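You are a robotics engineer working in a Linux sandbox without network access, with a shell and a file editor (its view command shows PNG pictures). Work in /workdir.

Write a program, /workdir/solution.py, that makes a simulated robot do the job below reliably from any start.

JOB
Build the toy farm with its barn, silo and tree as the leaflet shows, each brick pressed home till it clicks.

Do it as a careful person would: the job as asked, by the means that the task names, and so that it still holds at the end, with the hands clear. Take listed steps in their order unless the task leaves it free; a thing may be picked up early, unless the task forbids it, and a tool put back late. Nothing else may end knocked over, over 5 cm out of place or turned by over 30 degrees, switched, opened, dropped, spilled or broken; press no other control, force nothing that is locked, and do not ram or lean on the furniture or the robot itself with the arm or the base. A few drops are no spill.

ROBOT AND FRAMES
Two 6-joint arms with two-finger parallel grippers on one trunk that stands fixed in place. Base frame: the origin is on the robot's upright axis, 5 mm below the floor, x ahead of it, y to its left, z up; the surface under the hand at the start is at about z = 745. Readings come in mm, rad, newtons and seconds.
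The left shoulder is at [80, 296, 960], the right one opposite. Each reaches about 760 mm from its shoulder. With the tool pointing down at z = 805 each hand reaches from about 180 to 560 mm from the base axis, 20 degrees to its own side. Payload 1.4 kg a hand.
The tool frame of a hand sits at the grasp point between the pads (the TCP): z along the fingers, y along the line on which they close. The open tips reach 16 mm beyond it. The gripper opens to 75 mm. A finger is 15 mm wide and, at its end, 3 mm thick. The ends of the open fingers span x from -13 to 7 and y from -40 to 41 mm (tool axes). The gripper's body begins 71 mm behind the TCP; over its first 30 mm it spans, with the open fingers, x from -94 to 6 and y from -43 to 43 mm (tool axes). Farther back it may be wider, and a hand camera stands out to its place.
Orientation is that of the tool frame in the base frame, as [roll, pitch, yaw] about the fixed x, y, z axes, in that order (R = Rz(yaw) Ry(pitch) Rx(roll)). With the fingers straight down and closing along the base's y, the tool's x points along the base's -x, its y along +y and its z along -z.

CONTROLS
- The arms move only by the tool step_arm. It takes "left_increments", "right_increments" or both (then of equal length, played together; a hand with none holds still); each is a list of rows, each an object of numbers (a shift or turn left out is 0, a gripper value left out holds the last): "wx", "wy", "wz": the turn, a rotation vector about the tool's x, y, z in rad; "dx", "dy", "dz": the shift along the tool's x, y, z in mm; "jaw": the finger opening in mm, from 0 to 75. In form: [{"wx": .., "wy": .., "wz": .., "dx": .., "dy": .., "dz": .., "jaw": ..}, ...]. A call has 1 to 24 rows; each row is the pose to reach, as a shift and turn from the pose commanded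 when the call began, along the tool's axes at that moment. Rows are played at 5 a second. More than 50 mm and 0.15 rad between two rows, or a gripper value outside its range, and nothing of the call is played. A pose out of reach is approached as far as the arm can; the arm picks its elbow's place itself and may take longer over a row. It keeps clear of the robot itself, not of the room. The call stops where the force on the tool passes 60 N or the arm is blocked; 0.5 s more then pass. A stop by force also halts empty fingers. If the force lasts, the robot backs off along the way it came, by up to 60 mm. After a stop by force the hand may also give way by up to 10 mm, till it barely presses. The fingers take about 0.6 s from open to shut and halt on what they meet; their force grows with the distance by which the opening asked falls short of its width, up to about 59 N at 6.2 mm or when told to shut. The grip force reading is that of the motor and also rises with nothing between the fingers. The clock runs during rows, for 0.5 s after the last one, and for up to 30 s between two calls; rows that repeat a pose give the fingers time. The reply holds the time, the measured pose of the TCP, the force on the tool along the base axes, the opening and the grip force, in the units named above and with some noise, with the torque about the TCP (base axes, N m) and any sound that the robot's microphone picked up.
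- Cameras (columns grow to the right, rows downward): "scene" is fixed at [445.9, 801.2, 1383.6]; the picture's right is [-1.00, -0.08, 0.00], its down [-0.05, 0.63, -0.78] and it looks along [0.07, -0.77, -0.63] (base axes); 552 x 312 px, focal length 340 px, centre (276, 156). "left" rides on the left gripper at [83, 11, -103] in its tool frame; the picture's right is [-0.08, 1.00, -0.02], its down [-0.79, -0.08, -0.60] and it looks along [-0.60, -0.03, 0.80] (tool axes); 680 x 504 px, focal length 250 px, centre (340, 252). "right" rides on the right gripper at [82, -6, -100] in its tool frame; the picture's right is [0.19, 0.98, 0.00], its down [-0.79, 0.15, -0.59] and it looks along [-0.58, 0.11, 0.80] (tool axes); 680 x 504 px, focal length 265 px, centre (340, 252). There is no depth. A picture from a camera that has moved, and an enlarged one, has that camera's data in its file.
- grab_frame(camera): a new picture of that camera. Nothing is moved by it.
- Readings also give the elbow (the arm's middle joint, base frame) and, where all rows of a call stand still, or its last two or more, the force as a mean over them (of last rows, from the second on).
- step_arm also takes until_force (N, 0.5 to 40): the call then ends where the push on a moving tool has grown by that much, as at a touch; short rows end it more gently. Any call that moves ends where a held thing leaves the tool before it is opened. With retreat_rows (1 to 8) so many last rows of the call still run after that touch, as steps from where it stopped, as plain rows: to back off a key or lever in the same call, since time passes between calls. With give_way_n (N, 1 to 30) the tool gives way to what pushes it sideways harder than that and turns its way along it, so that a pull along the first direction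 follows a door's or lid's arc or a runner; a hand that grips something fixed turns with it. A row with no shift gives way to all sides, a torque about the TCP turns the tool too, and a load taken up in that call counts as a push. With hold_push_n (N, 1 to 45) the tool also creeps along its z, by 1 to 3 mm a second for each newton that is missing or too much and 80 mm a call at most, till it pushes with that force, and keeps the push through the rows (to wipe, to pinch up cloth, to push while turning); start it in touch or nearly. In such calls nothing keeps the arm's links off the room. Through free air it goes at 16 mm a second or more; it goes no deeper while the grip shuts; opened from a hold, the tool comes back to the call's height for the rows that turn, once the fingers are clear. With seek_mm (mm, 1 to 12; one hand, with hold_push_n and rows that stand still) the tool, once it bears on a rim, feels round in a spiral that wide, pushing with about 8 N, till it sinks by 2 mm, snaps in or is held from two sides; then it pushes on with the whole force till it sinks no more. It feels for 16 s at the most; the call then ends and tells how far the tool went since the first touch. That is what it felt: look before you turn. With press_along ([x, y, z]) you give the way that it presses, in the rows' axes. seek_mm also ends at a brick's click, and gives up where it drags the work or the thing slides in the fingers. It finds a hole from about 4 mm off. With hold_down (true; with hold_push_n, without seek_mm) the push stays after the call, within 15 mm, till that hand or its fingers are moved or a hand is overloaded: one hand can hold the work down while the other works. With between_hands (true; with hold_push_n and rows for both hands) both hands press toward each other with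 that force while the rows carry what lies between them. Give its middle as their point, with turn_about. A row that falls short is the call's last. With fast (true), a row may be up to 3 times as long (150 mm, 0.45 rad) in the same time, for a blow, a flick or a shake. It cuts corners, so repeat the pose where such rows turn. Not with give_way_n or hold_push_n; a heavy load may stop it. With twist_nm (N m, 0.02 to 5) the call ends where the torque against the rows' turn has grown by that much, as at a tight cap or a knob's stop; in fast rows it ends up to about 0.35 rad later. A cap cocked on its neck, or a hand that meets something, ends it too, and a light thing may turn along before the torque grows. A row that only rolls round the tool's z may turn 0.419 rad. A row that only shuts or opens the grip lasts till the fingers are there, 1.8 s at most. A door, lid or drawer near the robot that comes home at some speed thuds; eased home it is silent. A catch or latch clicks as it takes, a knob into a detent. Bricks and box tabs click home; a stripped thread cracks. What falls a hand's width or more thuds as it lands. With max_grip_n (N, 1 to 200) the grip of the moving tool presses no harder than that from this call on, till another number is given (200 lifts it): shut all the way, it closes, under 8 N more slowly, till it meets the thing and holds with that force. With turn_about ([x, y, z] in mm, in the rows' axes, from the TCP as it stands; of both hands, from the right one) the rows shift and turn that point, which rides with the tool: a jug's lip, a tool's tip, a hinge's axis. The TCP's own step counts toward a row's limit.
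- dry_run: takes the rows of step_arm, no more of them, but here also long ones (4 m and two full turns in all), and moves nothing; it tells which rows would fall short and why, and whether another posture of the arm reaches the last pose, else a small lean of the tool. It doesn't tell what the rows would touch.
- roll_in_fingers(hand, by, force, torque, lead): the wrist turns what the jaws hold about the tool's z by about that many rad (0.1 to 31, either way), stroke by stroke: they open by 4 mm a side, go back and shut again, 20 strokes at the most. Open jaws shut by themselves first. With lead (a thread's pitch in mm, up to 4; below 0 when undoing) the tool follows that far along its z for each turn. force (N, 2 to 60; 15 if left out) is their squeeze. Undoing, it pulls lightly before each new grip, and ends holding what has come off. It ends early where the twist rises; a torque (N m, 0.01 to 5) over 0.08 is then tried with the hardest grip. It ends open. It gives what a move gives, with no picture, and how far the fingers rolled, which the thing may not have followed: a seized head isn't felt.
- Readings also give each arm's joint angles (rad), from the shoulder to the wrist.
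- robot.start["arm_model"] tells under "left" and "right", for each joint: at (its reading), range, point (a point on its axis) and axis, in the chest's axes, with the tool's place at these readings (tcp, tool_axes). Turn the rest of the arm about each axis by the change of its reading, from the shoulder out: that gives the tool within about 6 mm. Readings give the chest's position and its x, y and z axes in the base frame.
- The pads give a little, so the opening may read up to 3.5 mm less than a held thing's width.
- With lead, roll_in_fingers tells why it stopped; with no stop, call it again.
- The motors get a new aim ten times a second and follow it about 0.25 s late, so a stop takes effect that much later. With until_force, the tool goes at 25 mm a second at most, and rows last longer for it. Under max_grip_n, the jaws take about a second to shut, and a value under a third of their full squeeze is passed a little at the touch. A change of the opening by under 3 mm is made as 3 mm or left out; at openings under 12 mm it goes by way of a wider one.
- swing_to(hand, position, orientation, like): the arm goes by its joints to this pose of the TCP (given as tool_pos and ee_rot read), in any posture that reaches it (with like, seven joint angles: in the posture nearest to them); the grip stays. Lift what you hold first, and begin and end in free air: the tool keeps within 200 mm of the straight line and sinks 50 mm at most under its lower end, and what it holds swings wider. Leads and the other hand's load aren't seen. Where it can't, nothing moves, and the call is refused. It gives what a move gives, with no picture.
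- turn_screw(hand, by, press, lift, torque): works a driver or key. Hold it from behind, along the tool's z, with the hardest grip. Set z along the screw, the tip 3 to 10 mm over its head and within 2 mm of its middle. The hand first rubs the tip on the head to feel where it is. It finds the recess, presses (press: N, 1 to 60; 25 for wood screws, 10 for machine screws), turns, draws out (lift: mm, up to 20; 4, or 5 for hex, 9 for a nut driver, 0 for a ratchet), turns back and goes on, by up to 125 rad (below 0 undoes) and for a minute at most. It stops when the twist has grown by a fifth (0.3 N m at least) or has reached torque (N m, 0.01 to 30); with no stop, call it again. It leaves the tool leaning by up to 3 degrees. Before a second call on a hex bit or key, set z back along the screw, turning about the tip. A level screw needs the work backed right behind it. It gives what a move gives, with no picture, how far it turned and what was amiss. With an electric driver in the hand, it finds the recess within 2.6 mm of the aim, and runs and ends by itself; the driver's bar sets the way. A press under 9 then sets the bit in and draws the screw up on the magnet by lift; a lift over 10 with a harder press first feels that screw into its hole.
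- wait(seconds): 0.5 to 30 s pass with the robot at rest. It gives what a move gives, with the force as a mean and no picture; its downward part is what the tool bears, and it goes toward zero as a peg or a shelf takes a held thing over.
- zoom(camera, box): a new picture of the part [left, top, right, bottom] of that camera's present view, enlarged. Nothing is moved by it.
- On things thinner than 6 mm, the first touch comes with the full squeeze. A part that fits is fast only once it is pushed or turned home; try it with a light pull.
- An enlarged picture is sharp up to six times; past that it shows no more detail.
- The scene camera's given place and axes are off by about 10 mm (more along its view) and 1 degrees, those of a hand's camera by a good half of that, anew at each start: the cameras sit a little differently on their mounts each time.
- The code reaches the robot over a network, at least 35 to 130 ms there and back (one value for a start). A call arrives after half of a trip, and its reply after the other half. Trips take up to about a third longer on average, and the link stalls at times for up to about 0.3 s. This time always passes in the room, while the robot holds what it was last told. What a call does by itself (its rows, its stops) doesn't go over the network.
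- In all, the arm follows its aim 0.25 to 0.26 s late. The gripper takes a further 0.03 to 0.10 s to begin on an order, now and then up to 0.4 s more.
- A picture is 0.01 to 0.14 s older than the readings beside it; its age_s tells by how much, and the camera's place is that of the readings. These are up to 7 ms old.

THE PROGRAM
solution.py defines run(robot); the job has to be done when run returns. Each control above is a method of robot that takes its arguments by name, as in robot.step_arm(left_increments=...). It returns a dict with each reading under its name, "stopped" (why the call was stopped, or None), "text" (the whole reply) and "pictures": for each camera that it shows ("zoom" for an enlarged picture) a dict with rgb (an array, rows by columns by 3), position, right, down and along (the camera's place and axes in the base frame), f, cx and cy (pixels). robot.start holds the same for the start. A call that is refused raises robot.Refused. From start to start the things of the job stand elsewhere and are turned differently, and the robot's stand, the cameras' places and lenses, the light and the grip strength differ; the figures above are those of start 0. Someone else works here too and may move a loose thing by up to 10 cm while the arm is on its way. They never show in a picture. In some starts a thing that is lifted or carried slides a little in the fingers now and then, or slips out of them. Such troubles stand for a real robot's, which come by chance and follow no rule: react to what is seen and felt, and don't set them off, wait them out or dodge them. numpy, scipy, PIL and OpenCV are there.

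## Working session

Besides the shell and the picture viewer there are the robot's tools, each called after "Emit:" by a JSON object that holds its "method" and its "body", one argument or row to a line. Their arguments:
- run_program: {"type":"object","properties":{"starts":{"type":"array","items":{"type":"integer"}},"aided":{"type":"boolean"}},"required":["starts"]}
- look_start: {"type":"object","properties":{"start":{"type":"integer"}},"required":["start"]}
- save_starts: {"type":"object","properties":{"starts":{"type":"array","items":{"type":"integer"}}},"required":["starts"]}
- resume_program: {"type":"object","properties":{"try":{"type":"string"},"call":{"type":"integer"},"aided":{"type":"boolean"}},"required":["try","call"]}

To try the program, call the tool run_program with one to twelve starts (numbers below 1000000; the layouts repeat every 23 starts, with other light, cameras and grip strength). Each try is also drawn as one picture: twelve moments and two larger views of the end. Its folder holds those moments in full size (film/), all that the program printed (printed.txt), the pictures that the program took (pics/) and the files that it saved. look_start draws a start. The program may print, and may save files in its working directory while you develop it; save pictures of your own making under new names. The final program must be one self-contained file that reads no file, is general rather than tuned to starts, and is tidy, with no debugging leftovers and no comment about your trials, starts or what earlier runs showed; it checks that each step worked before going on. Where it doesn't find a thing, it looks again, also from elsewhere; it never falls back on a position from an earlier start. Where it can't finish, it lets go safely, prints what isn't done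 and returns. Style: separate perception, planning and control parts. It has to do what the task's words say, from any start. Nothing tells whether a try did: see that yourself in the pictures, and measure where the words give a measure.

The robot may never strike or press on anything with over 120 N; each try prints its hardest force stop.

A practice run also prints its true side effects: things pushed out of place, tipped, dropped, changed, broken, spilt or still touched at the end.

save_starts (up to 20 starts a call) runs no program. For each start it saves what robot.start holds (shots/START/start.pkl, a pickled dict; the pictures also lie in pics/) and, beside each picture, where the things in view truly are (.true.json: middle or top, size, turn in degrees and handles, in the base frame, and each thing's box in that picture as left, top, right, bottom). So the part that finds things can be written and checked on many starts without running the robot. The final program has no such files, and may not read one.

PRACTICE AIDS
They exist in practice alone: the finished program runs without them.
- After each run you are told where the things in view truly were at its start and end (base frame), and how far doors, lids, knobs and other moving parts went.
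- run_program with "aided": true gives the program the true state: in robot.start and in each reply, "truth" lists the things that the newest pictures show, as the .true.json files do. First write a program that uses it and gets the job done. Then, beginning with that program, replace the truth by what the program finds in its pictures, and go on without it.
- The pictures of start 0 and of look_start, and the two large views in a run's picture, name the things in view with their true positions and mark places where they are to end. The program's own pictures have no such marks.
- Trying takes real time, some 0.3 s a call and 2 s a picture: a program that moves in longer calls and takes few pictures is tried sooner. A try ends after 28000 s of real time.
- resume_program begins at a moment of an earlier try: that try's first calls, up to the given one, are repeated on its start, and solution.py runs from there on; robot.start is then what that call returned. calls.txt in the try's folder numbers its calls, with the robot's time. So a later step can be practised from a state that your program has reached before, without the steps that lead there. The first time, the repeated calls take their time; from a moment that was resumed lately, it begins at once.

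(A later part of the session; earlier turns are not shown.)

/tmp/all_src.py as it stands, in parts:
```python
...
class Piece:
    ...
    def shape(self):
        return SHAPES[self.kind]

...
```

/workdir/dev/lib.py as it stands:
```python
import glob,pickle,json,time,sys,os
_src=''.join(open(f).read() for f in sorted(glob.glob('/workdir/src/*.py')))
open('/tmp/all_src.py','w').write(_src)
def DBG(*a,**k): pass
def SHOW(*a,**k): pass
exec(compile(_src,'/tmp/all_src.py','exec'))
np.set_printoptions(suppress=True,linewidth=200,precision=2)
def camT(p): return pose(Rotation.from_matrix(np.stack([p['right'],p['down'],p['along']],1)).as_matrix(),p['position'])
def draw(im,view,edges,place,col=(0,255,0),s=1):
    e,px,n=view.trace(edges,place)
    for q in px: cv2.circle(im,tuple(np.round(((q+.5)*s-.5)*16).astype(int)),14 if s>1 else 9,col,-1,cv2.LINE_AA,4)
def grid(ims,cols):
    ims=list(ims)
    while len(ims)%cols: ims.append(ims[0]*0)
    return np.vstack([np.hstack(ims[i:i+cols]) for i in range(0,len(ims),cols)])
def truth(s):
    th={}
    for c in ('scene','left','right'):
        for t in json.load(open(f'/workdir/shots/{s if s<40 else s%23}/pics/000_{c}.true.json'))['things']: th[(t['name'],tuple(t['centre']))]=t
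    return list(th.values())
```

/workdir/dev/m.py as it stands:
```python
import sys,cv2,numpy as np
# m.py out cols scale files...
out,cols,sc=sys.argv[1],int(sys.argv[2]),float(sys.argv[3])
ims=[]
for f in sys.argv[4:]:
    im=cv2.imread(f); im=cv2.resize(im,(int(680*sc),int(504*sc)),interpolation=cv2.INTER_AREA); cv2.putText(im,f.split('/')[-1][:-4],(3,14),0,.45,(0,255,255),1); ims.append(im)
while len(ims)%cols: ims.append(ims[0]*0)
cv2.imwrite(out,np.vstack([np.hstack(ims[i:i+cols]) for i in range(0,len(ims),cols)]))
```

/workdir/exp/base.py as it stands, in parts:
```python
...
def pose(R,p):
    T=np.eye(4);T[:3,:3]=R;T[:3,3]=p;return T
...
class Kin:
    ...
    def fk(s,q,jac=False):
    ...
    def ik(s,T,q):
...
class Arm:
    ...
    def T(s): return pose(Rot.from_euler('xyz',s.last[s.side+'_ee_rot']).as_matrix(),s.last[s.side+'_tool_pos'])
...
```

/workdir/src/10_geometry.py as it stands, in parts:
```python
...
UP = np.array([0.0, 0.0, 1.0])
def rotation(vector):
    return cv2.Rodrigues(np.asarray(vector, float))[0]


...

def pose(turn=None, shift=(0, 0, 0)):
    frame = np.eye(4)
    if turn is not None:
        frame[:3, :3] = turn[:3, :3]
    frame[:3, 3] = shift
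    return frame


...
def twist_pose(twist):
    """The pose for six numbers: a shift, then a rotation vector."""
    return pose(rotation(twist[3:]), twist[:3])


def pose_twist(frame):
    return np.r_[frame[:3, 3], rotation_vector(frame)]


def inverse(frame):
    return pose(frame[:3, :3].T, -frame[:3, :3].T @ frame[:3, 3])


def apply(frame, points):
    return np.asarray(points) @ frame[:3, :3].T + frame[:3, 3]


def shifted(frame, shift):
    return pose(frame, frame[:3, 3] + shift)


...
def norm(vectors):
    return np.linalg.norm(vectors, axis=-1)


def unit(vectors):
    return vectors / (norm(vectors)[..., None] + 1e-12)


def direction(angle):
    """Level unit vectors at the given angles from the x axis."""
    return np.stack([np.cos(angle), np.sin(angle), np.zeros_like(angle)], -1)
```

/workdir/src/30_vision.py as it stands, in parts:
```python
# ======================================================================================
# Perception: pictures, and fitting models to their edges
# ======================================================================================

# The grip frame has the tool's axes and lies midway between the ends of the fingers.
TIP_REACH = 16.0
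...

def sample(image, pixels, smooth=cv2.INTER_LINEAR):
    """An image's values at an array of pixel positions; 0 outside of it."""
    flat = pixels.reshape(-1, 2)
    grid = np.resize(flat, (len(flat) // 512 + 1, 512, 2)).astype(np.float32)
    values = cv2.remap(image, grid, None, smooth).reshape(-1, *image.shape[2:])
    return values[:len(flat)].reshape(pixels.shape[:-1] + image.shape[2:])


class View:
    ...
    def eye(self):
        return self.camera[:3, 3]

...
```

Emit:
{"method": "run_program", "body": {
  "starts": [18,41],
  "aided": true
}}

```text
start 18: the program ran to its end; ended at 64 s after 60 calls; force stops 0; side effects: none; picture: runs/009_start18/film.png
truly, at the start (base frame, mm): beige base plate middle [412.0, 127.0, 738.0], turned 17.0 degrees; red two-by-three brick middle [242.0, 414.0, 744.0], turned -64.0 degrees; red two-by-three brick middle [506.0, -79.0, 744.0], turned 108.0 degrees; yellow two-by-two brick middle [565.0, -35.0, 744.0], turned 11.0 degrees; red two-by-three brick middle [452.0, -210.0, 744.0], turned -90.0 degrees; red two-by-three brick middle [327.0, 508.0, 744.0], turned 89.0 degrees; white three-by-six building plate middle [329.0, 326.0, 738.0], turned 24.0 degrees; red two-by-three brick middle [603.0, 171.0, 744.0], turned -136.0 degrees; grey two-by-three sloped brick middle [462.0, -139.0, 744.0], turned 106.0 degrees; grey two-by-three sloped brick middle [351.0, -84.0, 744.0], turned 37.0 degrees; grey two-by-three sloped brick middle [375.0, -166.0, 744.0], turned 158.0 degrees; grey two-by-three sloped brick middle [412.0, 548.0, 744.0], turned 17.0 degrees; white two-by-three building tile middle [447.0, 275.0, 736.0], turned -90.0 degrees; blue round brick middle [640.0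, -7.0, 744.0], turned 23.0 degrees; white round brick middle [389.0, 267.0, 744.0], turned 170.0 degrees; blue round brick middle [479.0, 475.0, 744.0], turned 74.0 degrees
truly, at the end (base frame, mm): beige base plate middle [412.0, 127.0, 738.0], turned 17.0 degrees; red two-by-three brick middle [242.0, 414.0, 744.0], turned -64.0 degrees; red two-by-three brick middle [506.0, -79.0, 744.0], turned 108.0 degrees; yellow two-by-two brick middle [565.0, -35.0, 744.0], turned 11.0 degrees; red two-by-three brick middle [452.0, -210.0, 744.0], turned -90.0 degrees; red two-by-three brick middle [327.0, 508.0, 744.0], turned 89.0 degrees; white three-by-six building plate middle [329.0, 326.0, 738.0], turned 24.0 degrees; red two-by-three brick middle [603.0, 171.0, 744.0], turned -136.0 degrees; grey two-by-three sloped brick middle [462.0, -139.0, 744.0], turned 106.0 degrees; grey two-by-three sloped brick middle [351.0, -84.0, 744.0], turned 37.0 degrees; grey two-by-three sloped brick middle [375.0, -166.0, 744.0], turned 158.0 degrees; grey two-by-three sloped brick middle [412.0, 548.0, 744.0], turned 17.0 degrees; white two-by-three building tile middle [447.0, 275.0, 736.0], turned -90.0 degrees; blue round brick middle [640.0, -7.0, 744.0], turned 23.0 degrees; white round brick middle [389.0, 267.0, 744.0], turned 170.0 degrees; blue round brick middle [479.0, 475.0, 744.0], turned 74.0 degrees
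wait [-16.1  -3.3 -14.9 -20.2 -13.9 -16.3]
wait [-16.1  -3.3 -14.9 -20.2 -13.9 -16.3]
wait [-16.1  -3.3 -14.9 -20.2 -13.9 -16.3]
swing [ -6.5 -10.7  -2.6  -6.8  -3.4  -7.5] 0.7999999999999972
still [ -6.2 -10.1  -3.2  -5.8  -3.5  -9.1]
after [ 1.1 22.4  3.  10.4  7.7  3.9]
after [ -2.4 -15.9  -8.8  -5.6  -9.2  -5.1]
swing0 [ -2.9 -15.3  -1.6  -8.6  -7.4  -5.7] 0.7999999999999972
-70 [ 2.7  0.9 38.3] [-1.61, -0.39, 6.6] dq [ -3.4 -42.5  -5.5  31.7  -7.4  -4.5] tau [0.05, -2.3, -0.74, 0.47, 0.08, -0.01]
-10 [ 2.6  1.2 37.1] [-4.42, -1.32, 11.16] dq [ -3.4 -62.6  -8.5  54.4  -5.5  -4.5] tau [0.18, -3.69, -0.73, 1.09, 0.09, 0.05]
-10 [ 2.7  1.  36.3] [-6.24, -1.69, 16.23] dq [ -0.8 -82.8 -13.   80.1   0.4  -2. ] tau [0.19, -5.39, -1.12, 1.55, 0.2, 0.04]
-10 [ 2.7  1.4 35.5] [-6.98, -2.21, 20.15] dq [  0.6 -99.5 -23.8 113.5   7.1   1.4] tau [0.28, -6.79, -1.61, 1.81, 0.23, 0.12]
-10 [ 2.8  1.8 34.8] [-8.2, -2.64, 24.81] dq [   2.5 -120.5  -27.1  139.4   15.     4.2] tau [0.39, -8.43, -2.12, 2.14, 0.31, 0.08]
(0, 8, 0) [ 2.8  2.9 34.6] [-6.61, -4.28, 24.7] dq [  17.6 -118.9  -28.   144.6   16.1   19.1] tau [1.13, -8.53, -2.45, 1.97, -0.0, 0.21]
(0, -16, 0) [ 3.5 -0.9 34.4] [-3.78, -0.83, 22.59] dq [  -2.  -111.1  -43.1  150.3   33.3   -0.4] tau [0.0, -8.33, -3.27, 1.13, 0.48, 0.0]
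(8, 8, 0) [ 3.5  1.8 34.4] [-7.94, -2.52, 24.0] dq [   6.4 -113.3  -31.7  169.2   34.8   11.3] tau [0.31, -8.14, -1.94, 2.29, 0.35, 0.12]
(-16, 0, 0) [ 2.7  2.2 34.4] [-1.88, -3.18, 24.74] dq [  12.  -107.2  -54.9  140.4   35.8   16.9] tau [1.03, -9.48, -4.32, 0.68, 0.15, 0.17]
(8, 0, 0) [ 3.   2.  34.3] [-7.03, -3.52, 24.52] dq [   9.  -116.7  -31.2  141.6   35.1   14.5] tau [0.81, -8.45, -2.36, 1.97, 0.23, 0.13]
clock: 64.2
left_tool_pos: [463.9, 379.0, 802.8]
left_ee_rot: [3.14, 0.115, -3.136]
left_ft_force: [2.7, 0.0, -1.9]
left_ft_torque: [0.03, 0.03, 0.05]
left_opening: 29.9
left_gripper_force: 0.1
left_joint angles: [-0.182, 0.745, 0.0, 1.506, 0.777, 1.553, -0.176]
left_elbow: [256.0, 336.1, 1153.8]
right_tool_pos: [269.4, -51.8, 997.6]
right_ee_rot: [3.135, 0.011, -3.141]
right_ft_force: [-0.1, 0.9, 0.2]
right_ft_torque: [-0.04, 0.03, 0.02]
right_opening: 75.1
right_gripper_force: 0.0
right_joint angles: [0.775, 0.311, 0.0, 1.393, 1.426, 1.573, 0.775]
right_elbow: [132.1, -229.0, 1211.0]
left joints allow a turn about the tool's z of: [1.92, -2.269]
chest position: [0.1, -0.1, 960.0]
chest axes: [[1.0, 0.0, 0.0], [0.0, 1.0, 0.0], [0.0, 0.0, 1.0]]

start 41: the program ran to its end; ended at 65 s after 60 calls; force stops 0; side effects: none; picture: runs/009_start41/film.png
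truly, at the start (base frame, mm): beige base plate middle [412.0, 128.0, 738.0], turned 17.0 degrees; red two-by-three brick middle [242.0, 414.0, 744.0], turned -64.0 degrees; red two-by-three brick middle [506.0, -79.0, 744.0], turned 108.0 degrees; yellow two-by-two brick middle [565.0, -35.0, 744.0], turned 11.0 degrees; red two-by-three brick middle [452.0, -210.0, 744.0], turned -90.0 degrees; red two-by-three brick middle [326.0, 508.0, 744.0], turned 89.0 degrees; white three-by-six building plate middle [329.0, 327.0, 738.0], turned 24.0 degrees; red two-by-three brick middle [603.0, 171.0, 744.0], turned -136.0 degrees; grey two-by-three sloped brick middle [462.0, -138.0, 744.0], turned 106.0 degrees; grey two-by-three sloped brick middle [351.0, -84.0, 744.0], turned 37.0 degrees; grey two-by-three sloped brick middle [375.0, -166.0, 744.0], turned 158.0 degrees; grey two-by-three sloped brick middle [412.0, 548.0, 744.0], turned 17.0 degrees; white two-by-three building tile middle [447.0, 276.0, 736.0], turned -90.0 degrees; blue round brick middle [640.0, -7.0, 744.0], turned 23.0 degrees; white round brick middle [389.0, 267.0, 744.0], turned 170.0 degrees; blue round brick middle [479.0, 475.0, 744.0], turned 74.0 degrees
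truly, at the end (base frame, mm): beige base plate middle [412.0, 128.0, 738.0], turned 17.0 degrees; red two-by-three brick middle [242.0, 414.0, 744.0], turned -64.0 degrees; red two-by-three brick middle [506.0, -79.0, 744.0], turned 108.0 degrees; yellow two-by-two brick middle [565.0, -35.0, 744.0], turned 11.0 degrees; red two-by-three brick middle [452.0, -210.0, 744.0], turned -90.0 degrees; red two-by-three brick middle [326.0, 508.0, 744.0], turned 89.0 degrees; white three-by-six building plate middle [329.0, 327.0, 738.0], turned 24.0 degrees; red two-by-three brick middle [603.0, 171.0, 744.0], turned -136.0 degrees; grey two-by-three sloped brick middle [462.0, -138.0, 744.0], turned 106.0 degrees; grey two-by-three sloped brick middle [351.0, -84.0, 744.0], turned 37.0 degrees; grey two-by-three sloped brick middle [375.0, -166.0, 744.0], turned 158.0 degrees; grey two-by-three sloped brick middle [412.0, 548.0, 744.0], turned 17.0 degrees; white two-by-three building tile middle [447.0, 276.0, 736.0], turned -90.0 degrees; blue round brick middle [640.0, -7.0, 744.0], turned 23.0 degrees; white round brick middle [389.0, 267.0, 744.0], turned 170.0 degrees; blue round brick middle [479.0, 475.0, 744.0], turned 74.0 degrees
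wait [-15.4  -2.2 -15.4 -11.4 -15.  -15.9]
wait [-15.4  -2.2 -15.4 -11.4 -15.  -15.9]
wait [-15.4  -2.2 -15.4 -11.4 -15.  -15.9]
swing [ -5.8 -15.  -12.2   0.1  -4.2  -4.3] 0.7999999999999972
still [ -4.3 -12.8 -11.7   0.4  -3.8  -5.1]
after [ 4.4 18.3  8.1  6.5  6.5  7.2]
after [ -5.8 -18.7  -3.8 -10.2  -6.6 -11.3]
swing0 [ -4.5 -19.   -2.9 -10.9  -6.3 -10. ] 0.8000000000000043
-70 [ 4.2  1.7 38.3] [-0.97, -0.18, 6.38] dq [ -3.8 -38.9 -12.3  32.6  -6.5  -8.8] tau [0.05, -2.41, -1.02, 0.24, 0.07, -0.05]
-10 [ 4.1  1.5 37.3] [-2.95, -0.88, 11.74] dq [ -3.  -59.5 -15.1  55.9  -5.2  -7.9] tau [0.17, -4.13, -1.33, 0.83, 0.12, -0.03]
-10 [ 4.1  2.1 36.5] [-5.38, -1.72, 14.93] dq [ -1.9 -79.6 -19.7  81.4   1.2  -6.9] tau [0.3, -4.92, -1.04, 1.46, 0.13, 0.01]
-10 [ 3.8  2.9 35.6] [-6.93, -2.31, 20.21] dq [ -0.4 -97.3 -28.2 112.9  10.9  -3.7] tau [0.38, -6.84, -1.65, 1.8, 0.22, 0.06]
-10 [ 4.   3.2 34.8] [-7.43, -2.72, 25.16] dq [   0.4 -119.8  -28.3  134.8   15.2   -0.9] tau [0.47, -8.76, -2.5, 1.93, 0.26, 0.09]
(0, 8, 0) [ 3.8  4.1 34.8] [-6.47, -4.39, 24.7] dq [  16.1 -116.9  -32.6  144.8   17.1   14.5] tau [1.2, -8.58, -2.5, 1.94, 0.04, 0.19]
(0, -16, 0) [ 4.5  0.7 34.6] [-3.53, -0.93, 22.87] dq [  -3.3 -109.4  -47.   149.6   37.    -6.8] tau [0.08, -8.48, -3.39, 1.09, 0.49, -0.02]
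(8, 8, 0) [ 4.6  2.8 34.4] [-7.65, -2.93, 23.79] dq [   6.7 -115.7  -27.4  159.3   38.9    6.6] tau [0.55, -8.11, -2.0, 2.21, 0.36, 0.08]
(-16, 0, 0) [ 3.9  3.1 34.3] [-1.86, -2.64, 24.6] dq [  12.6 -107.2  -54.1  133.6   39.9   11.5] tau [0.86, -9.49, -4.38, 0.59, 0.25, 0.09]
(8, 0, 0) [ 4.2  2.9 34.3] [-7.35, -3.23, 24.13] dq [   9.9 -118.8  -27.1  131.4   39.8    8.4] tau [0.67, -8.27, -2.21, 1.98, 0.32, 0.09]
clock: 64.9
left_tool_pos: [466.1, 379.5, 804.4]
left_ee_rot: [3.135, 0.119, -3.14]
left_ft_force: [0.0, -0.6, -1.6]
left_ft_torque: [0.03, -0.02, 0.03]
left_opening: 30.4
left_gripper_force: 0.1
left_joint angles: [-0.18, 0.747, 0.0, 1.496, 0.782, 1.557, -0.176]
left_elbow: [255.9, 336.0, 1154.1]
right_tool_pos: [323.1, -80.2, 946.9]
right_ee_rot: [3.129, 0.002, -3.14]
right_ft_force: [0.1, 0.2, -0.7]
right_ft_torque: [0.0, -0.01, -0.02]
right_opening: 75.1
right_gripper_force: 0.1
right_joint angles: [0.618, 0.405, 0.0, 1.466, 1.262, 1.562, 0.614]
right_elbow: [161.1, -227.9, 1202.9]
left joints allow a turn about the tool's z of: [1.92, -2.269]
chest position: [-0.0, 0.1, 959.7]
chest axes: [[1.0, 0.0, 0.0], [0.0, 1.0, 0.0], [0.0, 0.0, 1.0]]
```

```bash
cd /workdir && cat > dev/a3.py <<'EOF'
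import sys,pickle; exec(open('exp/base.py').read())
np.set_printoptions(suppress=True,linewidth=200,precision=1)
for s in (18,41):
    st=pickle.load(open('shots/18/start.pkl','rb')); k=Kin(st,'left')
    L=pickle.load(open(f'runs/009_start{s}/log.pkl','rb'))
    q0=None
    for e in L:
        r=e['r']; T=pose(Rot.from_euler('xyz',r['left_ee_rot']).as_matrix(),r['left_tool_pos']); qr=np.array(r['left_joint angles'])[J]
        q=k.ik(T,qr)[0]; qc=k.ik(e['cmd'],qr)[0]
        if q0 is None:q0=qc; qr0=qr-(q-qc)
        Jm=k.fk(q,True)[1]; tau=Jm.T@np.r_[np.array(r['left_ft_force'])/1000,r['left_ft_torque']]
        if e['tag']=='loop' and s==18: print(round((qc-q0)[0]*1000),(q-q0)*1000,(qr-qr0)*1000,(q-qc)*1000,tau.round(2).tolist())
        if e['tag']=='press' and s==18: print(r['left_ft_force'],r['left_ft_torque'],np.linalg.solve(Jm.T,(q-qc)*[80,80,80,10,10,10])*[1000,1000,1000,100,100,100])
EOF
python dev/a3.py
```

```text
40 [36.  26.2 30.9 34.1 36.4 35. ] [36.2 25.1 30.5 35.7 35.9 34.7] [ -4.  -13.8  -9.1  -5.9  -3.6  -5. ] [-0.22, -0.73, -1.12, -0.61, 0.09, -0.08]
0 [ 3.4 26.1  6.8  8.6  4.5  4.1] [ 4.2 25.1  6.5  9.7  4.9  4.7] [ 3.4 26.1  6.8  8.6  4.5  4.1] [0.28, 0.76, 0.82, 0.37, -0.09, 0.1]
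-4 [-2.3 18.   3.7  3.   1.6  5.7] [-2.8 16.1  3.5  4.7  0.9  6.7] [ 1.7 22.   7.7  7.   5.6  9.7] [0.28, 0.32, -0.78, -0.93, -0.1, 0.02]
-8 [-5.8  8.3 -0.1 -2.2 -1.1 -4.4] [-5.8  7.1 -0.5 -1.3 -0.1 -2.3] [ 2.2 16.3  7.9  5.8  6.9  3.6] [0.05, -0.21, -0.96, -0.76, -0.06, 0.05]
-12 [-10.2   6.2  -6.9  -6.6  -6.3  -8.3] [-9.8  6.1 -7.5 -4.3 -6.1 -7.3] [ 1.8 18.2  5.1  5.4  5.7  3.7] [0.16, -0.06, -1.29, -1.19, -0.04, 0.02]
-16 [-15.3   2.9 -10.5 -10.9 -11.7  -9.1] [-16.8   0.1  -7.5 -13.3 -13.1  -9.3] [ 0.7 18.9  5.5  5.1  4.3  6.9] [0.06, 0.62, 0.57, 0.18, -0.04, 0.06]
-20 [-16.4  -0.4 -15.1 -13.7 -14.  -15.7] [-14.8  -0.9 -16.5 -11.3 -13.1 -14.3] [ 3.6 19.6  4.9  6.3  6.   4.3] [-0.05, 0.97, 0.88, 0.33, 0.07, -0.01]
-16 [-15.5  -0.6 -14.4 -14.3 -13.8 -14.8] [-14.8  -0.9 -14.5 -13.3 -13.1 -12.3] [ 0.5 15.4  1.6  1.7  2.2  1.2] [0.22, 0.58, 0.28, -0.05, -0.09, 0.03]
-12 [-12.4  -0.3 -14.9 -12.6 -11.1 -13. ] [-10.8  -0.9 -14.5 -13.3 -11.1 -12.3] [-0.4 11.7 -2.9 -0.6  0.9 -1. ] [0.06, -0.33, -1.05, -0.82, -0.03, -0.05]
-8 [-10.7  -1.8  -5.4 -15.3 -12.2 -13.5] [ -9.8  -2.9  -5.5 -13.3 -11.1 -12.3] [-2.7  6.2  2.6 -7.3 -4.2 -5.5] [0.13, -0.24, -0.97, -0.79, -0.04, -0.05]
-4 [ -8.2   0.3  -7.5  -4.9  -7.9 -12.3] [ -7.8  -0.9  -5.5  -6.3  -7.1 -12.3] [-4.2  4.3 -3.5 -0.9 -3.9 -8.3] [-0.24, 0.08, -0.11, -0.18, 0.07, -0.05]
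0 [-4.3  0.2 -5.  -5.  -4.2 -4.5] [-3.8 -2.9 -2.5 -4.3 -4.1 -4.3] [-4.3  0.2 -5.  -5.  -4.2 -4.5] [-0.41, -0.64, -1.87, -1.42, 0.19, -0.15]
4 [-1.8 -0.2 -0.2 -1.5 -2.7 -5.3] [-0.8 -0.9  1.5 -1.3 -2.1 -4.3] [-5.8 -4.2 -4.2 -5.5 -6.7 -9.3] [-0.59, -0.45, -0.76, -0.46, 0.23, -0.09]
8 [ 1.8  0.2  5.9  0.7 -0.2  1.2] [ 2.2 -0.9  6.5  0.7 -0.1  2.7] [-6.2 -7.8 -2.1 -7.3 -8.2 -6.8] [-0.06, -0.4, -0.44, -0.2, -0.01, -0.01]
12 [ 8.9  0.6  5.9 10.1  7.1  2.9] [ 9.2 -0.9  6.5  9.7  6.9  4.7] [ -3.1 -11.4  -6.1  -1.9  -4.9  -9.1] [-0.11, -0.54, -0.56, -0.23, 0.05, -0.08]
16 [13.1  4.2 15.1 14.6 12.9  8.7] [13.2  2.1 15.5 14.7 13.9  9.7] [ -2.9 -11.8  -0.9  -1.4  -3.1  -7.3] [-0.32, 0.4, 1.38, 1.06, 0.15, -0.06]
20 [15.   8.8 17.4 18.2 11.4 15.5] [15.2  7.1 18.5 18.7 11.9 16.7] [ -5.  -11.2  -2.6  -1.8  -8.6  -4.5] [-0.52, -0.03, 0.27, 0.25, 0.21, -0.11]
24 [18.5 11.5 19.4 19.5 17.6 17. ] [20.2 11.1 18.5 21.7 18.9 18.7] [ -5.5 -12.5  -4.6  -4.5  -6.4  -7. ] [-0.32, -0.41, -0.31, -0.07, 0.16, -0.07]
28 [25.1 10.8 30.8 18.  23.3 18.3] [25.2 11.1 27.5 21.7 23.9 18.7] [ -2.9 -17.2   2.8 -10.   -4.7  -9.7] [-0.21, -0.55, -0.74, -0.38, 0.09, -0.12]
32 [28.7 21.  26.1 35.3 27.6 26.7] [29.2 20.1 27.5 33.7 27.9 27.7] [ -3.3 -11.   -5.9   3.3  -4.4  -5.3] [0.16, 0.29, 0.81, 0.6, -0.07, -0.02]
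36 [33.1 25.7 34.6 35.4 32.7 27.9] [32.2 25.1 34.5 37.7 32.9 27.7] [ -2.9 -10.3  -1.4  -0.6  -3.3  -8.1] [0.02, 0.15, 0.72, 0.57, -0.03, -0.01]
40 [34.3 25.5 38.4 35.1 31.4 33.1] [34.2 25.1 37.5 35.7 32.9 34.7] [ -5.7 -14.5  -1.6  -4.9  -8.6  -6.9] [-0.14, -0.32, -0.44, -0.21, 0.05, -0.01]
44 [41.  29.  41.4 38.9 37.1 37.7] [41.2 28.1 39.5 40.7 37.9 37.7] [ -3.  -15.   -2.6  -5.1  -6.9  -6.3] [0.29, -0.94, -0.76, -0.17, -0.15, -0.01]
40 [40.2 29.2 41.6 41.5 37.6 40. ] [41.2 28.1 39.5 42.7 37.9 41.7] [  0.2 -10.8   1.6   1.5  -2.4   0. ] [-0.2, -0.12, 0.55, 0.56, 0.09, -0.04]
36 [35.6 29.2 38.9 41.5 35.2 39.5] [36.2 28.1 39.5 42.7 35.9 39.7] [-0.4 -6.8  2.9  5.5 -0.8  3.5] [-0.06, -0.13, -0.39, -0.28, 0.01, 0.01]
32 [34.9 30.1 34.3 43.4 33.9 37.8] [36.2 28.1 34.5 42.7 34.9 37.7] [ 2.9 -1.9  2.3 11.4  1.9  5.8] [0.1, 0.8, 1.22, 0.69, -0.02, 0.05]
28 [31.  29.  32.4 35.4 33.3 38. ] [32.2 28.1 30.5 37.7 34.9 37.7] [ 3.   1.   4.4  7.4  5.3 10. ] [0.42, 0.53, 0.85, 0.51, -0.2, 0.1]
24 [27.6 29.  24.6 33.  26.5 31.6] [27.2 28.1 23.5 33.7 27.9 30.7] [3.6 5.  0.6 9.  2.5 7.6] [0.13, -0.1, -0.53, -0.43, -0.01, 0.09]
20 [26.4 29.1 23.8 22.5 26.3 24.4] [27.2 28.1 23.5 23.7 27.9 25.7] [6.4 9.1 3.8 2.5 6.3 4.4] [0.22, -0.03, -0.34, -0.3, -0.09, 0.05]
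16 [18.3 29.5 24.  19.7 20.7 20.5] [18.2 28.1 23.5 19.7 20.9 21.7] [ 2.3 13.5  8.   3.7  4.7  4.5] [0.28, 0.53, 0.54, 0.21, -0.12, 0.06]
12 [14.7 25.9 18.3 16.8 14.6 20. ] [15.2 25.1 18.5 16.7 14.9 21.7] [ 2.7 13.9  6.3  4.8  2.6  8. ] [0.23, 0.94, 0.69, 0.14, -0.09, 0.08]
8 [10.  22.4 16.2  8.9 10.6 12.5] [11.2 21.1 13.5 11.7  9.9 13.7] [ 2.  14.4  8.2  0.9  2.6  4.5] [0.19, 0.57, 0.23, -0.11, -0.1, 0.06]
4 [ 4.  19.9  8.8  9.7  4.5  9.7] [ 4.2 18.1 10.5  9.7  6.9 11.7] [ 0.  15.9  4.8  5.7  0.5  5.7] [0.01, 0.55, -0.03, -0.34, -0.0, -0.01]
0 [ 4.  18.4  9.4  6.2  6.5  6.8] [ 4.2 18.1 10.5  5.7  6.9  6.7] [ 4.  18.4  9.4  6.2  6.5  6.8] [0.31, 0.29, 0.33, 0.18, -0.14, 0.06]
-4 [-1.4 11.7 11.1 -2.   0.8  4.6] [-0.8 11.1  8.5 -1.3  0.9  6.7] [ 2.6 15.7 15.1  2.   4.8  8.6] [-0.06, 0.67, 1.1, 0.66, 0.01, 0.06]
-8 [-5.5  7.   3.7 -6.5 -3.1 -2. ] [-3.8  6.1  3.5 -6.3 -4.1 -2.3] [ 2.5 15.  11.7  1.5  4.9  6. ] [0.22, 0.99, 0.59, 0.02, -0.09, 0.05]
-12 [-10.1   6.   -4.5  -7.5  -8.3  -3.3] [-9.8  6.1 -5.5 -4.3 -9.1 -2.3] [ 1.9 18.   7.5  4.5  3.7  8.7] [0.25, 0.35, -0.62, -0.8, -0.09, 0.02]
-16 [-13.6   0.1 -12.5 -14.9 -13.4  -9.1] [-12.8  -0.9 -12.5 -13.3 -14.1  -7.3] [ 2.4 16.1  3.5  1.1  2.6  6.9] [-0.22, -0.25, -1.72, -1.46, 0.07, -0.05]
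-20 [-16.1  -3.1 -14.7 -20.6 -13.9 -16.3] [-14.8  -4.9 -12.5 -20.3 -13.1 -16.3] [ 3.9 16.9  5.3 -0.6  6.1  3.7] [0.07, 0.29, 0.2, 0.02, -0.02, 0.06]
[-1.5, 0.1, 7.2] [0.07, 0.04, -0.02] [  -7.7   -0.7    8.1    8.9 -163.1   -5.9]
[-5.0, -1.1, 10.3] [0.15, -0.07, 0.01] [ -10.9   -1.3   12.2   20.3 -219.7   -7. ]
[-6.1, -1.7, 17.0] [0.24, -0.08, 0.0] [ -13.1   -2.3   16.5   37.9 -251.9   -6.8]
[-6.6, -2.6, 20.5] [0.29, -0.06, 0.07] [ -11.1   -2.2   20.9   31.9 -176.6   -4.4]
[-7.6, -3.2, 24.6] [0.36, -0.08, 0.03] [ -14.1   -3.2   25.2   51.2 -228.9   -4.2]
[-6.3, -4.0, 23.8] [0.33, 0.04, 0.09] [ -12.6   -6.1   25.    98.1 -193.2    5. ]
[-2.9, -0.6, 23.1] [0.31, 0.02, 0.04] [-3.4 -0.3 24.9 -1.  44.5  3.2]
[-7.4, -2.4, 24.2] [0.31, -0.05, 0.08] [ -9.   -3.1  24.7  53.6 -91.3   4.2]
[-2.0, -2.9, 24.4] [0.38, 0.05, 0.13] [  3.6  -2.2  25.   20.  212.9  22.6]
[-6.6, -3.1, 24.7] [0.38, -0.02, 0.07] [ -10.7   -4.    24.9   72.2 -144.3    6. ]
```

```bash
cd /workdir
cat > dev/a4.py <<'EOF'
import sys,pickle; exec(open('dev/lib.py').read())
sizes=set()
for s in range(23):
    th=truth(s); d=[]
    for t in th:
        c=np.array(t['centre']); sizes.add((t['name'],tuple(t['size'])))
        d.append((min(np.hypot(c[0]-60,c[1]-y) for y in(300,-300)),t['name'].split()[0]+'-'+t['name'].split()[-2][:5],c))
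    b=[x for x in d if 'beige' in x[1]][0]
    print(s,len(th),'plate',round(b[0]),b[2][:2],[(round(a),n) for a,n,c in sorted(d,key=lambda x:-x[0]) if a>590], sum(a>520 for a,n,c in d))
for s in range(23,40):
    for t in truth(s): sizes.add((t['name'],tuple(t['size'])))
print(sorted(sizes))
st=pickle.load(open('shots/0/start.pkl','rb'))
for k,v in st['arm_model']['left'].items(): print(k,v)
EOF
python dev/a4.py
```

```text
0 16 plate 455 [435. -43.] [(645, 'white-build'), (591, 'red-two-b')] 4
1 16 plate 472 [ 494. -114.] [(712, 'grey-slope'), (636, 'red-two-b'), (619, 'white-build')] 4
2 16 plate 413 [400. -65.] [(649, 'grey-slope'), (625, 'white-build')] 3
3 16 plate 598 [585. -13.] [(626, 'white-round'), (598, 'beige-base')] 4
4 16 plate 467 [462.  62.] [] 1
5 16 plate 503 [475. -15.] [(663, 'white-build'), (640, 'grey-slope'), (607, 'grey-slope'), (600, 'red-two-b'), (594, 'blue-round')] 7
6 16 plate 411 [427. 116.] [(597, 'red-two-b')] 1
7 16 plate 481 [488.  81.] [(590, 'red-two-b')] 3
8 16 plate 428 [422.  71.] [(622, 'red-two-b')] 4
9 16 plate 507 [520.  88.] [(592, 'grey-slope'), (590, 'grey-slope')] 4
10 16 plate 462 [470.  88.] [(661, 'grey-slope'), (596, 'white-round')] 5
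11 16 plate 452 [444.  62.] [(602, 'red-two-b'), (599, 'grey-slope'), (595, 'grey-slope')] 3
12 16 plate 445 [391.  -2.] [(595, 'yellow-two-b')] 5
13 16 plate 538 [517.  16.] [(612, 'white-build')] 3
14 16 plate 436 [405. -33.] [(642, 'grey-slope'), (633, 'white-build'), (603, 'white-round')] 7
15 16 plate 534 [533.  53.] [(633, 'white-build'), (623, 'white-round'), (596, 'red-two-b')] 6
16 16 plate 476 [ 506. -135.] [(622, 'white-build')] 2
17 16 plate 520 [542. 104.] [(666, 'grey-slope'), (658, 'grey-slope'), (622, 'red-two-b'), (590, 'blue-round')] 7
18 16 plate 392 [412. 127.] [(650, 'blue-round')] 3
19 16 plate 406 [418. 108.] [] 3
20 16 plate 421 [454. 151.] [(717, 'white-build'), (686, 'white-round'), (652, 'white-build'), (624, 'blue-round')] 7
21 16 plate 402 [ 409. -100.] [] 3
22 16 plate 520 [545. 112.] [(609, 'white-round')] 4
[('beige base plate', (160.0, 128.0, 11.0)), ('blue round brick', (32.0, 32.0, 23.0)), ('grey two-by-three sloped brick', (32.0, 48.0, 23.0)), ('red two-by-three brick', (48.0, 32.0, 23.0)), ('white round brick', (32.0, 32.0, 23.0)), ('white three-by-six building plate', (96.0, 48.0, 11.0)), ('white two-by-three building tile', (48.0, 32.0, 6.0)), ('yellow two-by-two brick', (32.0, 32.0, 23.0))]
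at [0.1967, 0.10001, 0.0, 1.79717, 1.2336, 1.56259, 0.18483]
range [[-2.58309, 3.01942], [-1.53589, 2.05949], [0.0, 0.0], [0.03491, 3.05433], [-1.53589, 1.53589], [0.03491, 3.10669], [-2.05949, 2.05949]]
point [[60.0, 300.0, -40.9], [79.6, 296.1, 0.0], [79.6, 296.1, 0.0], [105.4, 290.9, 262.7], [351.9, 241.8, 241.0], [391.4, 234.0, 167.4], [353.0, 241.3, 131.7]]
axis [[0.0, 0.0, -1.0], [0.1954, 0.9807, 0.0], [0.0, 0.0, 0.0], [0.1954, 0.9807, 0.0], [0.1954, 0.9807, 0.0], [0.9807, -0.1954, 0.0108], [-0.009, 0.0101, 0.9999]]
slides [False, False, False, False, False, False, False]
tcp [310.2, 240.5, 0.3]
tool_axes [[-0.9999, 0.0118, -0.0092], [0.0119, 0.9999, -0.01], [0.009, -0.0101, -0.9999]]
```

```bash
cd /workdir && ls runs/009_start18/film runs/004_start5/pics | head -60; cat exp/e1.py
```

```text
runs/004_start5/pics:
000_left.json
000_left.png
000_right.json
000_right.png
000_scene.json
000_scene.png
001_zoom.json
001_zoom.png
002_zoom.json
002_zoom.png
003_zoom.json
003_zoom.png
004_zoom.json
004_zoom.png
005_zoom.json
005_zoom.png
006_zoom.json
006_zoom.png
007_zoom.json
007_zoom.png
008_zoom.json
008_zoom.png
009_zoom.json
009_zoom.png
010_left.json
010_left.png

runs/009_start18/film:
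00_0s.png
01_6s.png
02_11s.png
03_17s.png
04_22s.png
05_28s.png
06_38s.png
07_45s.png
08_50s.png
09_55s.png
10_61s.png
11_64s.png
def main(robot):
    L=Arm(robot,'left');R=Arm(robot,'right')
    t0=time.time()
    sc=robot.start['pictures']['scene']
    # gripper shape from the other hand
    L.go(pose(toolR(0,0),[400,130,900]),hold=2)
    R.go(pose(toolR(np.pi/2,np.radians(40)),[400,-60,900]),hold=2)
    p=R.pic(); R.pic(boxat(proj(p,L.T()[:3,3]+[0,0,50]),2.5))
    L.go(L.cmd,jaw=32,hold=1); R.pic(boxat(proj(p,L.T()[:3,3]+[0,0,50]),2.5)); L.pic()
    L.go(pose(toolR(-np.pi/2,0),[400,130,900]),hold=2)
    R.pic(boxat(proj(p,L.T()[:3,3]+[0,0,50]),2.5))
    R.go(pose(toolR(0,0),[300,-300,950]))
    P=np.array([412,127,743.]); h=np.arctan2(127-300,412-60)
    T=pose(toolR(h,0),P+[20,-10,40])
    L.go(T,jaw=48); p=L.pic(); bx=boxat(proj(p,P),2)
    L.note(robot.wait(seconds=1),'wait');L.note(robot.wait(seconds=3),'wait')
    L.pic(bx)
    for ax in range(3):
        for d in [1,1,1,1,1,1,-1,-1,-1,-1,-1,-1,-1,-1,2]:
            v=np.zeros(3);v[ax]=d*1.5
            L.by(rz(h)@v,tag=f'ax{ax}'); L.pic(bx)
    print(time.time()-t0)
```

```bash
cd /workdir && ls runs/005_start18/pics | head -24; python dev/m.py view/a.png 2 1.0 $(ls runs/005_start18/pics/*right.png | sed -n 2p) runs/009_start18/film/09_55s.png runs/007_start20/film/0{4,5}_*.png
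```

```text
000_left.json
000_left.png
000_right.json
000_right.png
000_scene.json
000_scene.png
004_right.json
004_right.png
005_zoom.json
005_zoom.png
007_zoom.json
007_zoom.png
008_left.json
008_left.png
011_zoom.json
011_zoom.png
015_left.json
015_left.png
019_zoom.json
019_zoom.png
021_zoom.json
021_zoom.png
023_zoom.json
023_zoom.png
```

View /workdir/view/a.png

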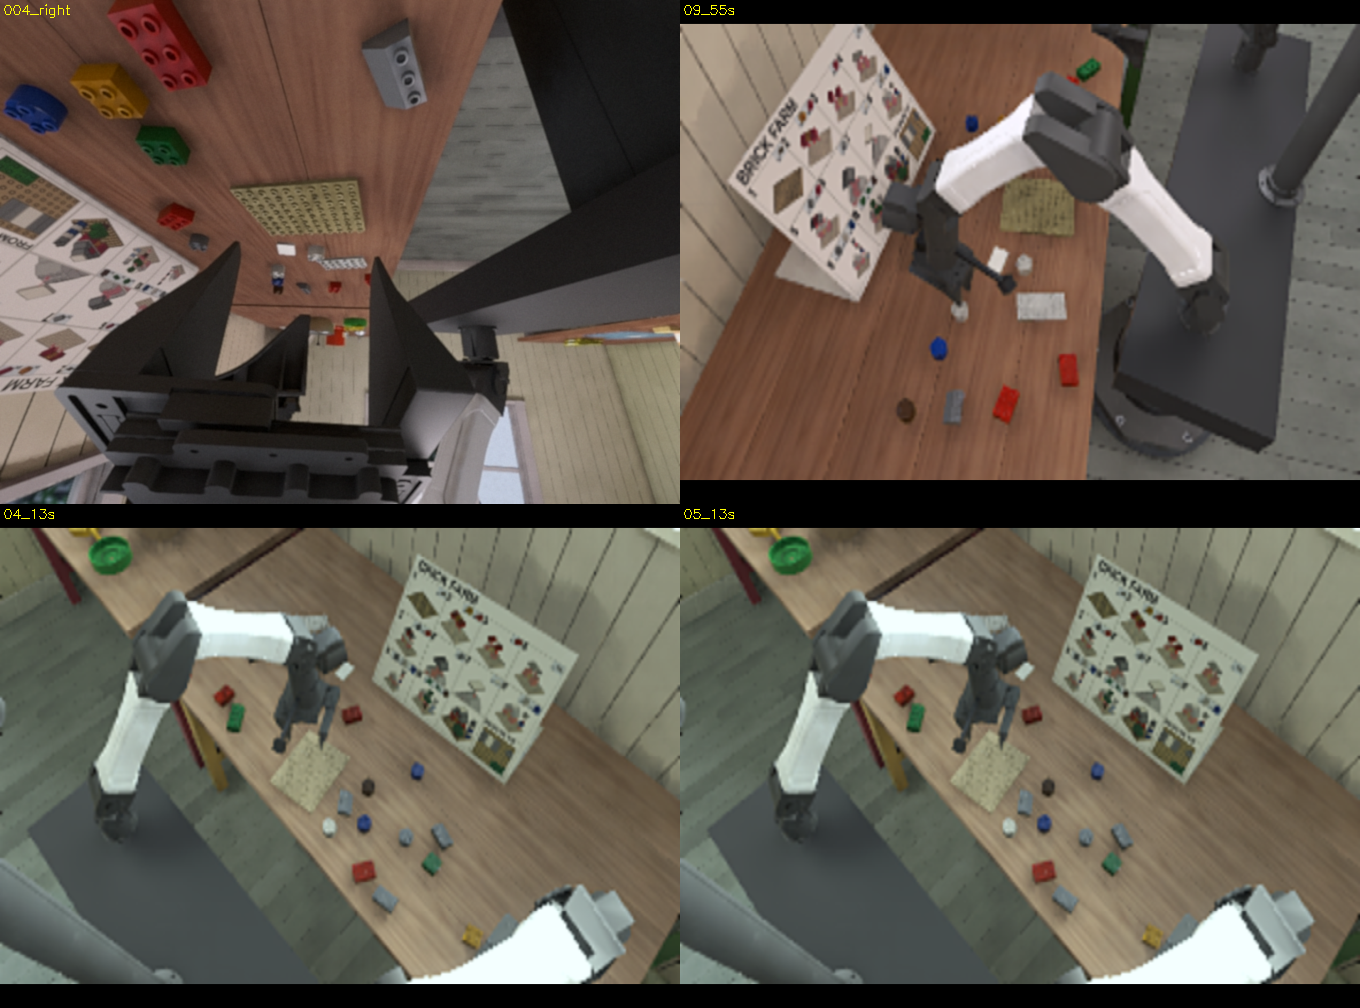

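```bash
cd /workdir && python - <<'EOF'
import re
s=open('src/10_geometry.py').read()
s=s.replace('''def pose(turn=None, shift=(0, 0, 0)):
    frame = np.eye(4)
    if turn is not None:
        frame[:3, :3] = turn[:3, :3]
    frame[:3, 3] = shift
    return frame
''','''def pose(turn=None, shift=(0, 0, 0)):
    frame = np.tile(np.eye(4), np.shape(shift)[:-1] + (1, 1))
    if turn is not None:
        frame[..., :3, :3] = turn[..., :3, :3]
    frame[..., :3, 3] = shift
    return frame
''')
s=s.replace('''    return pose(frame, frame[:3, 3] + shift)''','''    return pose(frame, frame[..., :3, 3] + shift)''')
open('src/10_geometry.py','w').write(s)
v=open('src/30_vision.py').read()
a=v.index('# The grip frame has'); b=v.index('def sample(')
hand=v[a:b]
open('src/30_vision.py','w').write(v[:a]+'\n'+v[b:])
open('src/25_robot.py','w').write('''# ======================================================================================
# The robot's hands and arms
# ======================================================================================

'''+hand+'''def hand_pose(point, heading, tilt=0.0):
    """The grip frame at a point, its camera looking along the heading and its fingers tilted that way."""
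    return pose(rotation(UP * heading) @ rotation([0, -tilt, 0]) @ np.diag([-1, 1, -1]), point)


JOINTS = [0, 1, 3, 4, 5, 6]
UPRIGHT = np.array([0, 0, 1, 1, 1, 0]) * np.pi / 2


class Linkage:
    """An arm's geometry: a turning foot, three links in one plane, and a wrist that leans and rolls."""

    def __init__(self, start, side):
        model = start["arm_model"][side]
        angles, self.limits, points, axes = (np.array(model[key])[JOINTS] for key in ("at", "range", "point", "axis"))
        frame = pose(np.array(start["chest axes"]).T, start["chest position"])
        for joint, change in enumerate(UPRIGHT - angles):
            turn = rotation(unit(axes[joint]) * change)
            frame = frame @ pose(turn, points[joint] - turn @ points[joint])
            points[joint] = apply(frame, points[joint])
        self.foot = points[0]
        wrist = points[4] = [points[5, 0], self.foot[1], points[4, 2]]
        # Within the arm's plane a place is a complex number: outward, and upward.
        in_plane = (points[1:5] - self.foot) @ [1, 0, 1j]
        self.shoulder, self.links = in_plane[0], np.diff(in_plane)
        grip = frame @ pose(np.array(model["tool_axes"]).T, model["tcp"]) @ pose(None, UP * TIP_REACH)
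        self.hand = twist_pose(pose_twist(shifted(grip, -np.array(wrist))))

    def forward(self, angles):
        """The grip frame for joint angles, or for each row of them."""
        change = np.reshape(angles - UPRIGHT, (-1, 6))
        pitch = np.cumsum(change[:, 1:4], 1)
        wrist = (self.shoulder + np.exp(-1j * pitch) @ self.links)[:, None]
        turn = Rotation.from_rotvec(-UP * change[:, :1]) * Rotation.from_euler("YXZ", np.c_[pitch[:, 2], change[:, 4:]])
        frames = pose(turn.as_matrix(), self.foot + direction(-change[:, 0]) * wrist.real + UP * wrist.imag)
        return (frames @ self.hand).reshape(np.shape(angles)[:-1] + (4, 4))

    def backward(self, grips):
        """Joint angles for grip frames, and about how many mm each has to spare; below 0 it is out of reach."""
        frames = np.reshape(grips, (-1, 4, 4)) @ inverse(self.hand)
        away = frames[:, :3, 3] - self.foot
        bearing = np.arctan2(away[:, 1], away[:, 0])
        turn = Rotation.from_rotvec(-UP * bearing[:, None]).as_matrix() @ frames[:, :3, :3]
        pitch = np.arctan2(turn[:, 0, 2], turn[:, 2, 2])
        lean, roll = -np.arcsin(turn[:, 1, 2].clip(-1, 1)), np.arctan2(turn[:, 1, 0], turn[:, 1, 1])
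        span = norm(away[:, :2]) + 1j * away[:, 2] - self.shoulder - self.links[2] * np.exp(-1j * pitch)
        upper, fore = np.abs(self.links[:2])
        rise = np.arccos(((upper ** 2 + abs(span) ** 2 - fore ** 2) / (2 * upper * abs(span))).clip(-1, 1))
        elbow = upper * np.exp(1j * (np.angle(span) + rise))
        first, second = np.angle(self.links[0] / elbow), np.angle(self.links[1] / (span - elbow))
        angles = UPRIGHT + np.c_[-bearing, first, second - first, pitch - second, lean, roll]
        free = np.minimum(angles - self.limits[:, 0], self.limits[:, 1] - angles).min(1)
        spare = np.minimum(upper + fore - abs(span), 120 * free)
        return angles.reshape(np.shape(grips)[:-2] + (6,)), spare.reshape(np.shape(grips)[:-2])

    def levers(self, angles):
        """How the grip frame moves for each joint: one column of shift and turn per rad, in base axes."""
        here, moved = self.forward(angles), self.forward(angles + 1e-5 * np.eye(6))
        turns = Rotation.from_matrix(moved[:, :3, :3] @ here[:3, :3].T).as_rotvec()
        return np.c_[moved[:, :3, 3] - here[:3, 3], turns].T / 1e-5


''')
EOF
cat > dev/t5.py <<'EOF'
exec(open('dev/lib.py').read())
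for s in (0,1,3,17):
    st=pickle.load(open(f'shots/{s}/start.pkl','rb')); K={a:Linkage(st,a) for a in('left','right')}
    print(K['left'].foot,K['left'].shoulder,K['left'].links,pose_twist(K['left'].hand))
    L=pickle.load(open(f'runs/007_start{s}/log.pkl','rb')); D=[];D2=[];M=[]
    for e in L:
        if 'pic' in e:
            k=K[e['side']]; G=e['T']@pose(None,UP*16); q,sp=k.backward(G); D.append((q-e['q'])*1000); assert abs(k.forward(q)-G).max()<1e-6 or sp<0
            if e['side']=='left': M.append(inverse(k.forward(e['q']))@camT(e['pic'])); D2.append(inverse(G)@camT(e['pic']))
    print(np.mean(D,0),np.std(D,0), np.std([pose_twist(m@inverse(M[0])) for m in M],0)*[1,1,1,1e3,1e3,1e3],np.std([pose_twist(m@inverse(D2[0])) for m in D2],0)*[1,1,1,1e3,1e3,1e3])
print({k:v for k,v in e.items()} if 'pic' not in e and 0 else [{k:v for k,v in e['pic'].items() if k!='rgb'} for e in L if 'pic' in e][0])
EOF
python dev/t5.py; ls -la --time-style=full-iso runs/009_start18 solution.py | cut -c24-
```

```text
[ 59.97 300.01 919.2 ] (19.984242406271818+40.89999999999998j) [ -0.04+264.02j 245.03 +60.03j  -0.01 -74.03j] [ -43.99    0.01 -182.29   -0.      3.14    0.  ]
[-367.22    0.56    0.09   -0.23  -10.22  -46.19] [492.13   0.92   1.19   0.98  40.63 492.99] [0.32 0.28 0.42 0.45 1.47 1.07] [0.1  0.08 0.19 0.76 0.13 0.09]
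[ 59.9 300.  918.9] (19.98819461741435+40.89999999999998j) [ -0.03+264.03j 245.05 +59.96j   0.01 -73.99j] [ -44.03   -0.02 -182.23   -0.      3.14   -0.  ]
[-274.56    0.69   -0.87    0.89   -6.63  -44.74] [342.04   0.74   1.2    0.92  40.31 493.91] [0.14 0.06 0.11 0.69 0.47 0.73] [0.16 0.13 0.03 0.77 0.44 0.18]
[ 59.9 300.1 919. ] (20.04118201588058+40.89999999999998j) [ -0.04+264.03j 244.98 +59.93j   0.01 -74.j  ] [ -43.98   -0.   -182.22    0.     -3.14    0.  ]
[-320.34    0.15   -0.59    0.35  -11.47  -47.15] [413.4    0.85   1.16   1.23  42.18 496.01] [0.15 0.13 0.19 0.5  0.74 0.23] [0.03 0.29 0.21 0.33 0.41 0.29]
[ 59.83 299.99 919.1 ] (19.988118519431033+40.89999999999998j) [ -0.01+264.04j 245.05 +59.93j   0.01 -74.j  ] [ -44.      0.01 -182.34   -0.     -3.14   -0.  ]
[-44.38   1.09  -1.66   0.95  -5.26 -46.2 ] [61.28  0.96  0.75  1.02  6.56 65.48] [0.47 0.27 0.27 0.78 1.86 0.66] [0.43 0.23 0.22 0.64 1.4  0.32]
{'position': array([ 197.9,  292.4, 1043.1]), 'right': array([0.16, 0.99, 0.04]), 'down': array([ 0.7 , -0.14,  0.7 ]), 'along': array([ 0.7 , -0.08, -0.71]), 'f': 466.7, 'cx': 624.9, 'cy': 463.1, 'age_s': 0.022}
t 5793 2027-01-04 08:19:51.761594765 +0000 solution.py



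nt    4096 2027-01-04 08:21:14.522940325 +0000 .
nt    4096 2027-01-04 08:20:11.606938025 +0000 ..
nt    1109 1970-01-01 00:00:00.000000000 +0000 calls.txt
nt    4096 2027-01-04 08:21:14.510940324 +0000 film
nt 1522452 1970-01-01 00:00:00.000000000 +0000 film.png
nt  270817 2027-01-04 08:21:01.770939858 +0000 log.pkl
nt    4096 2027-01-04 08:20:10.752131403 +0000 pics
nt    2469 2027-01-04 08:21:01.769356112 +0000 printed.txt
nt    5793 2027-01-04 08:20:10.424021972 +0000 solution.py
```

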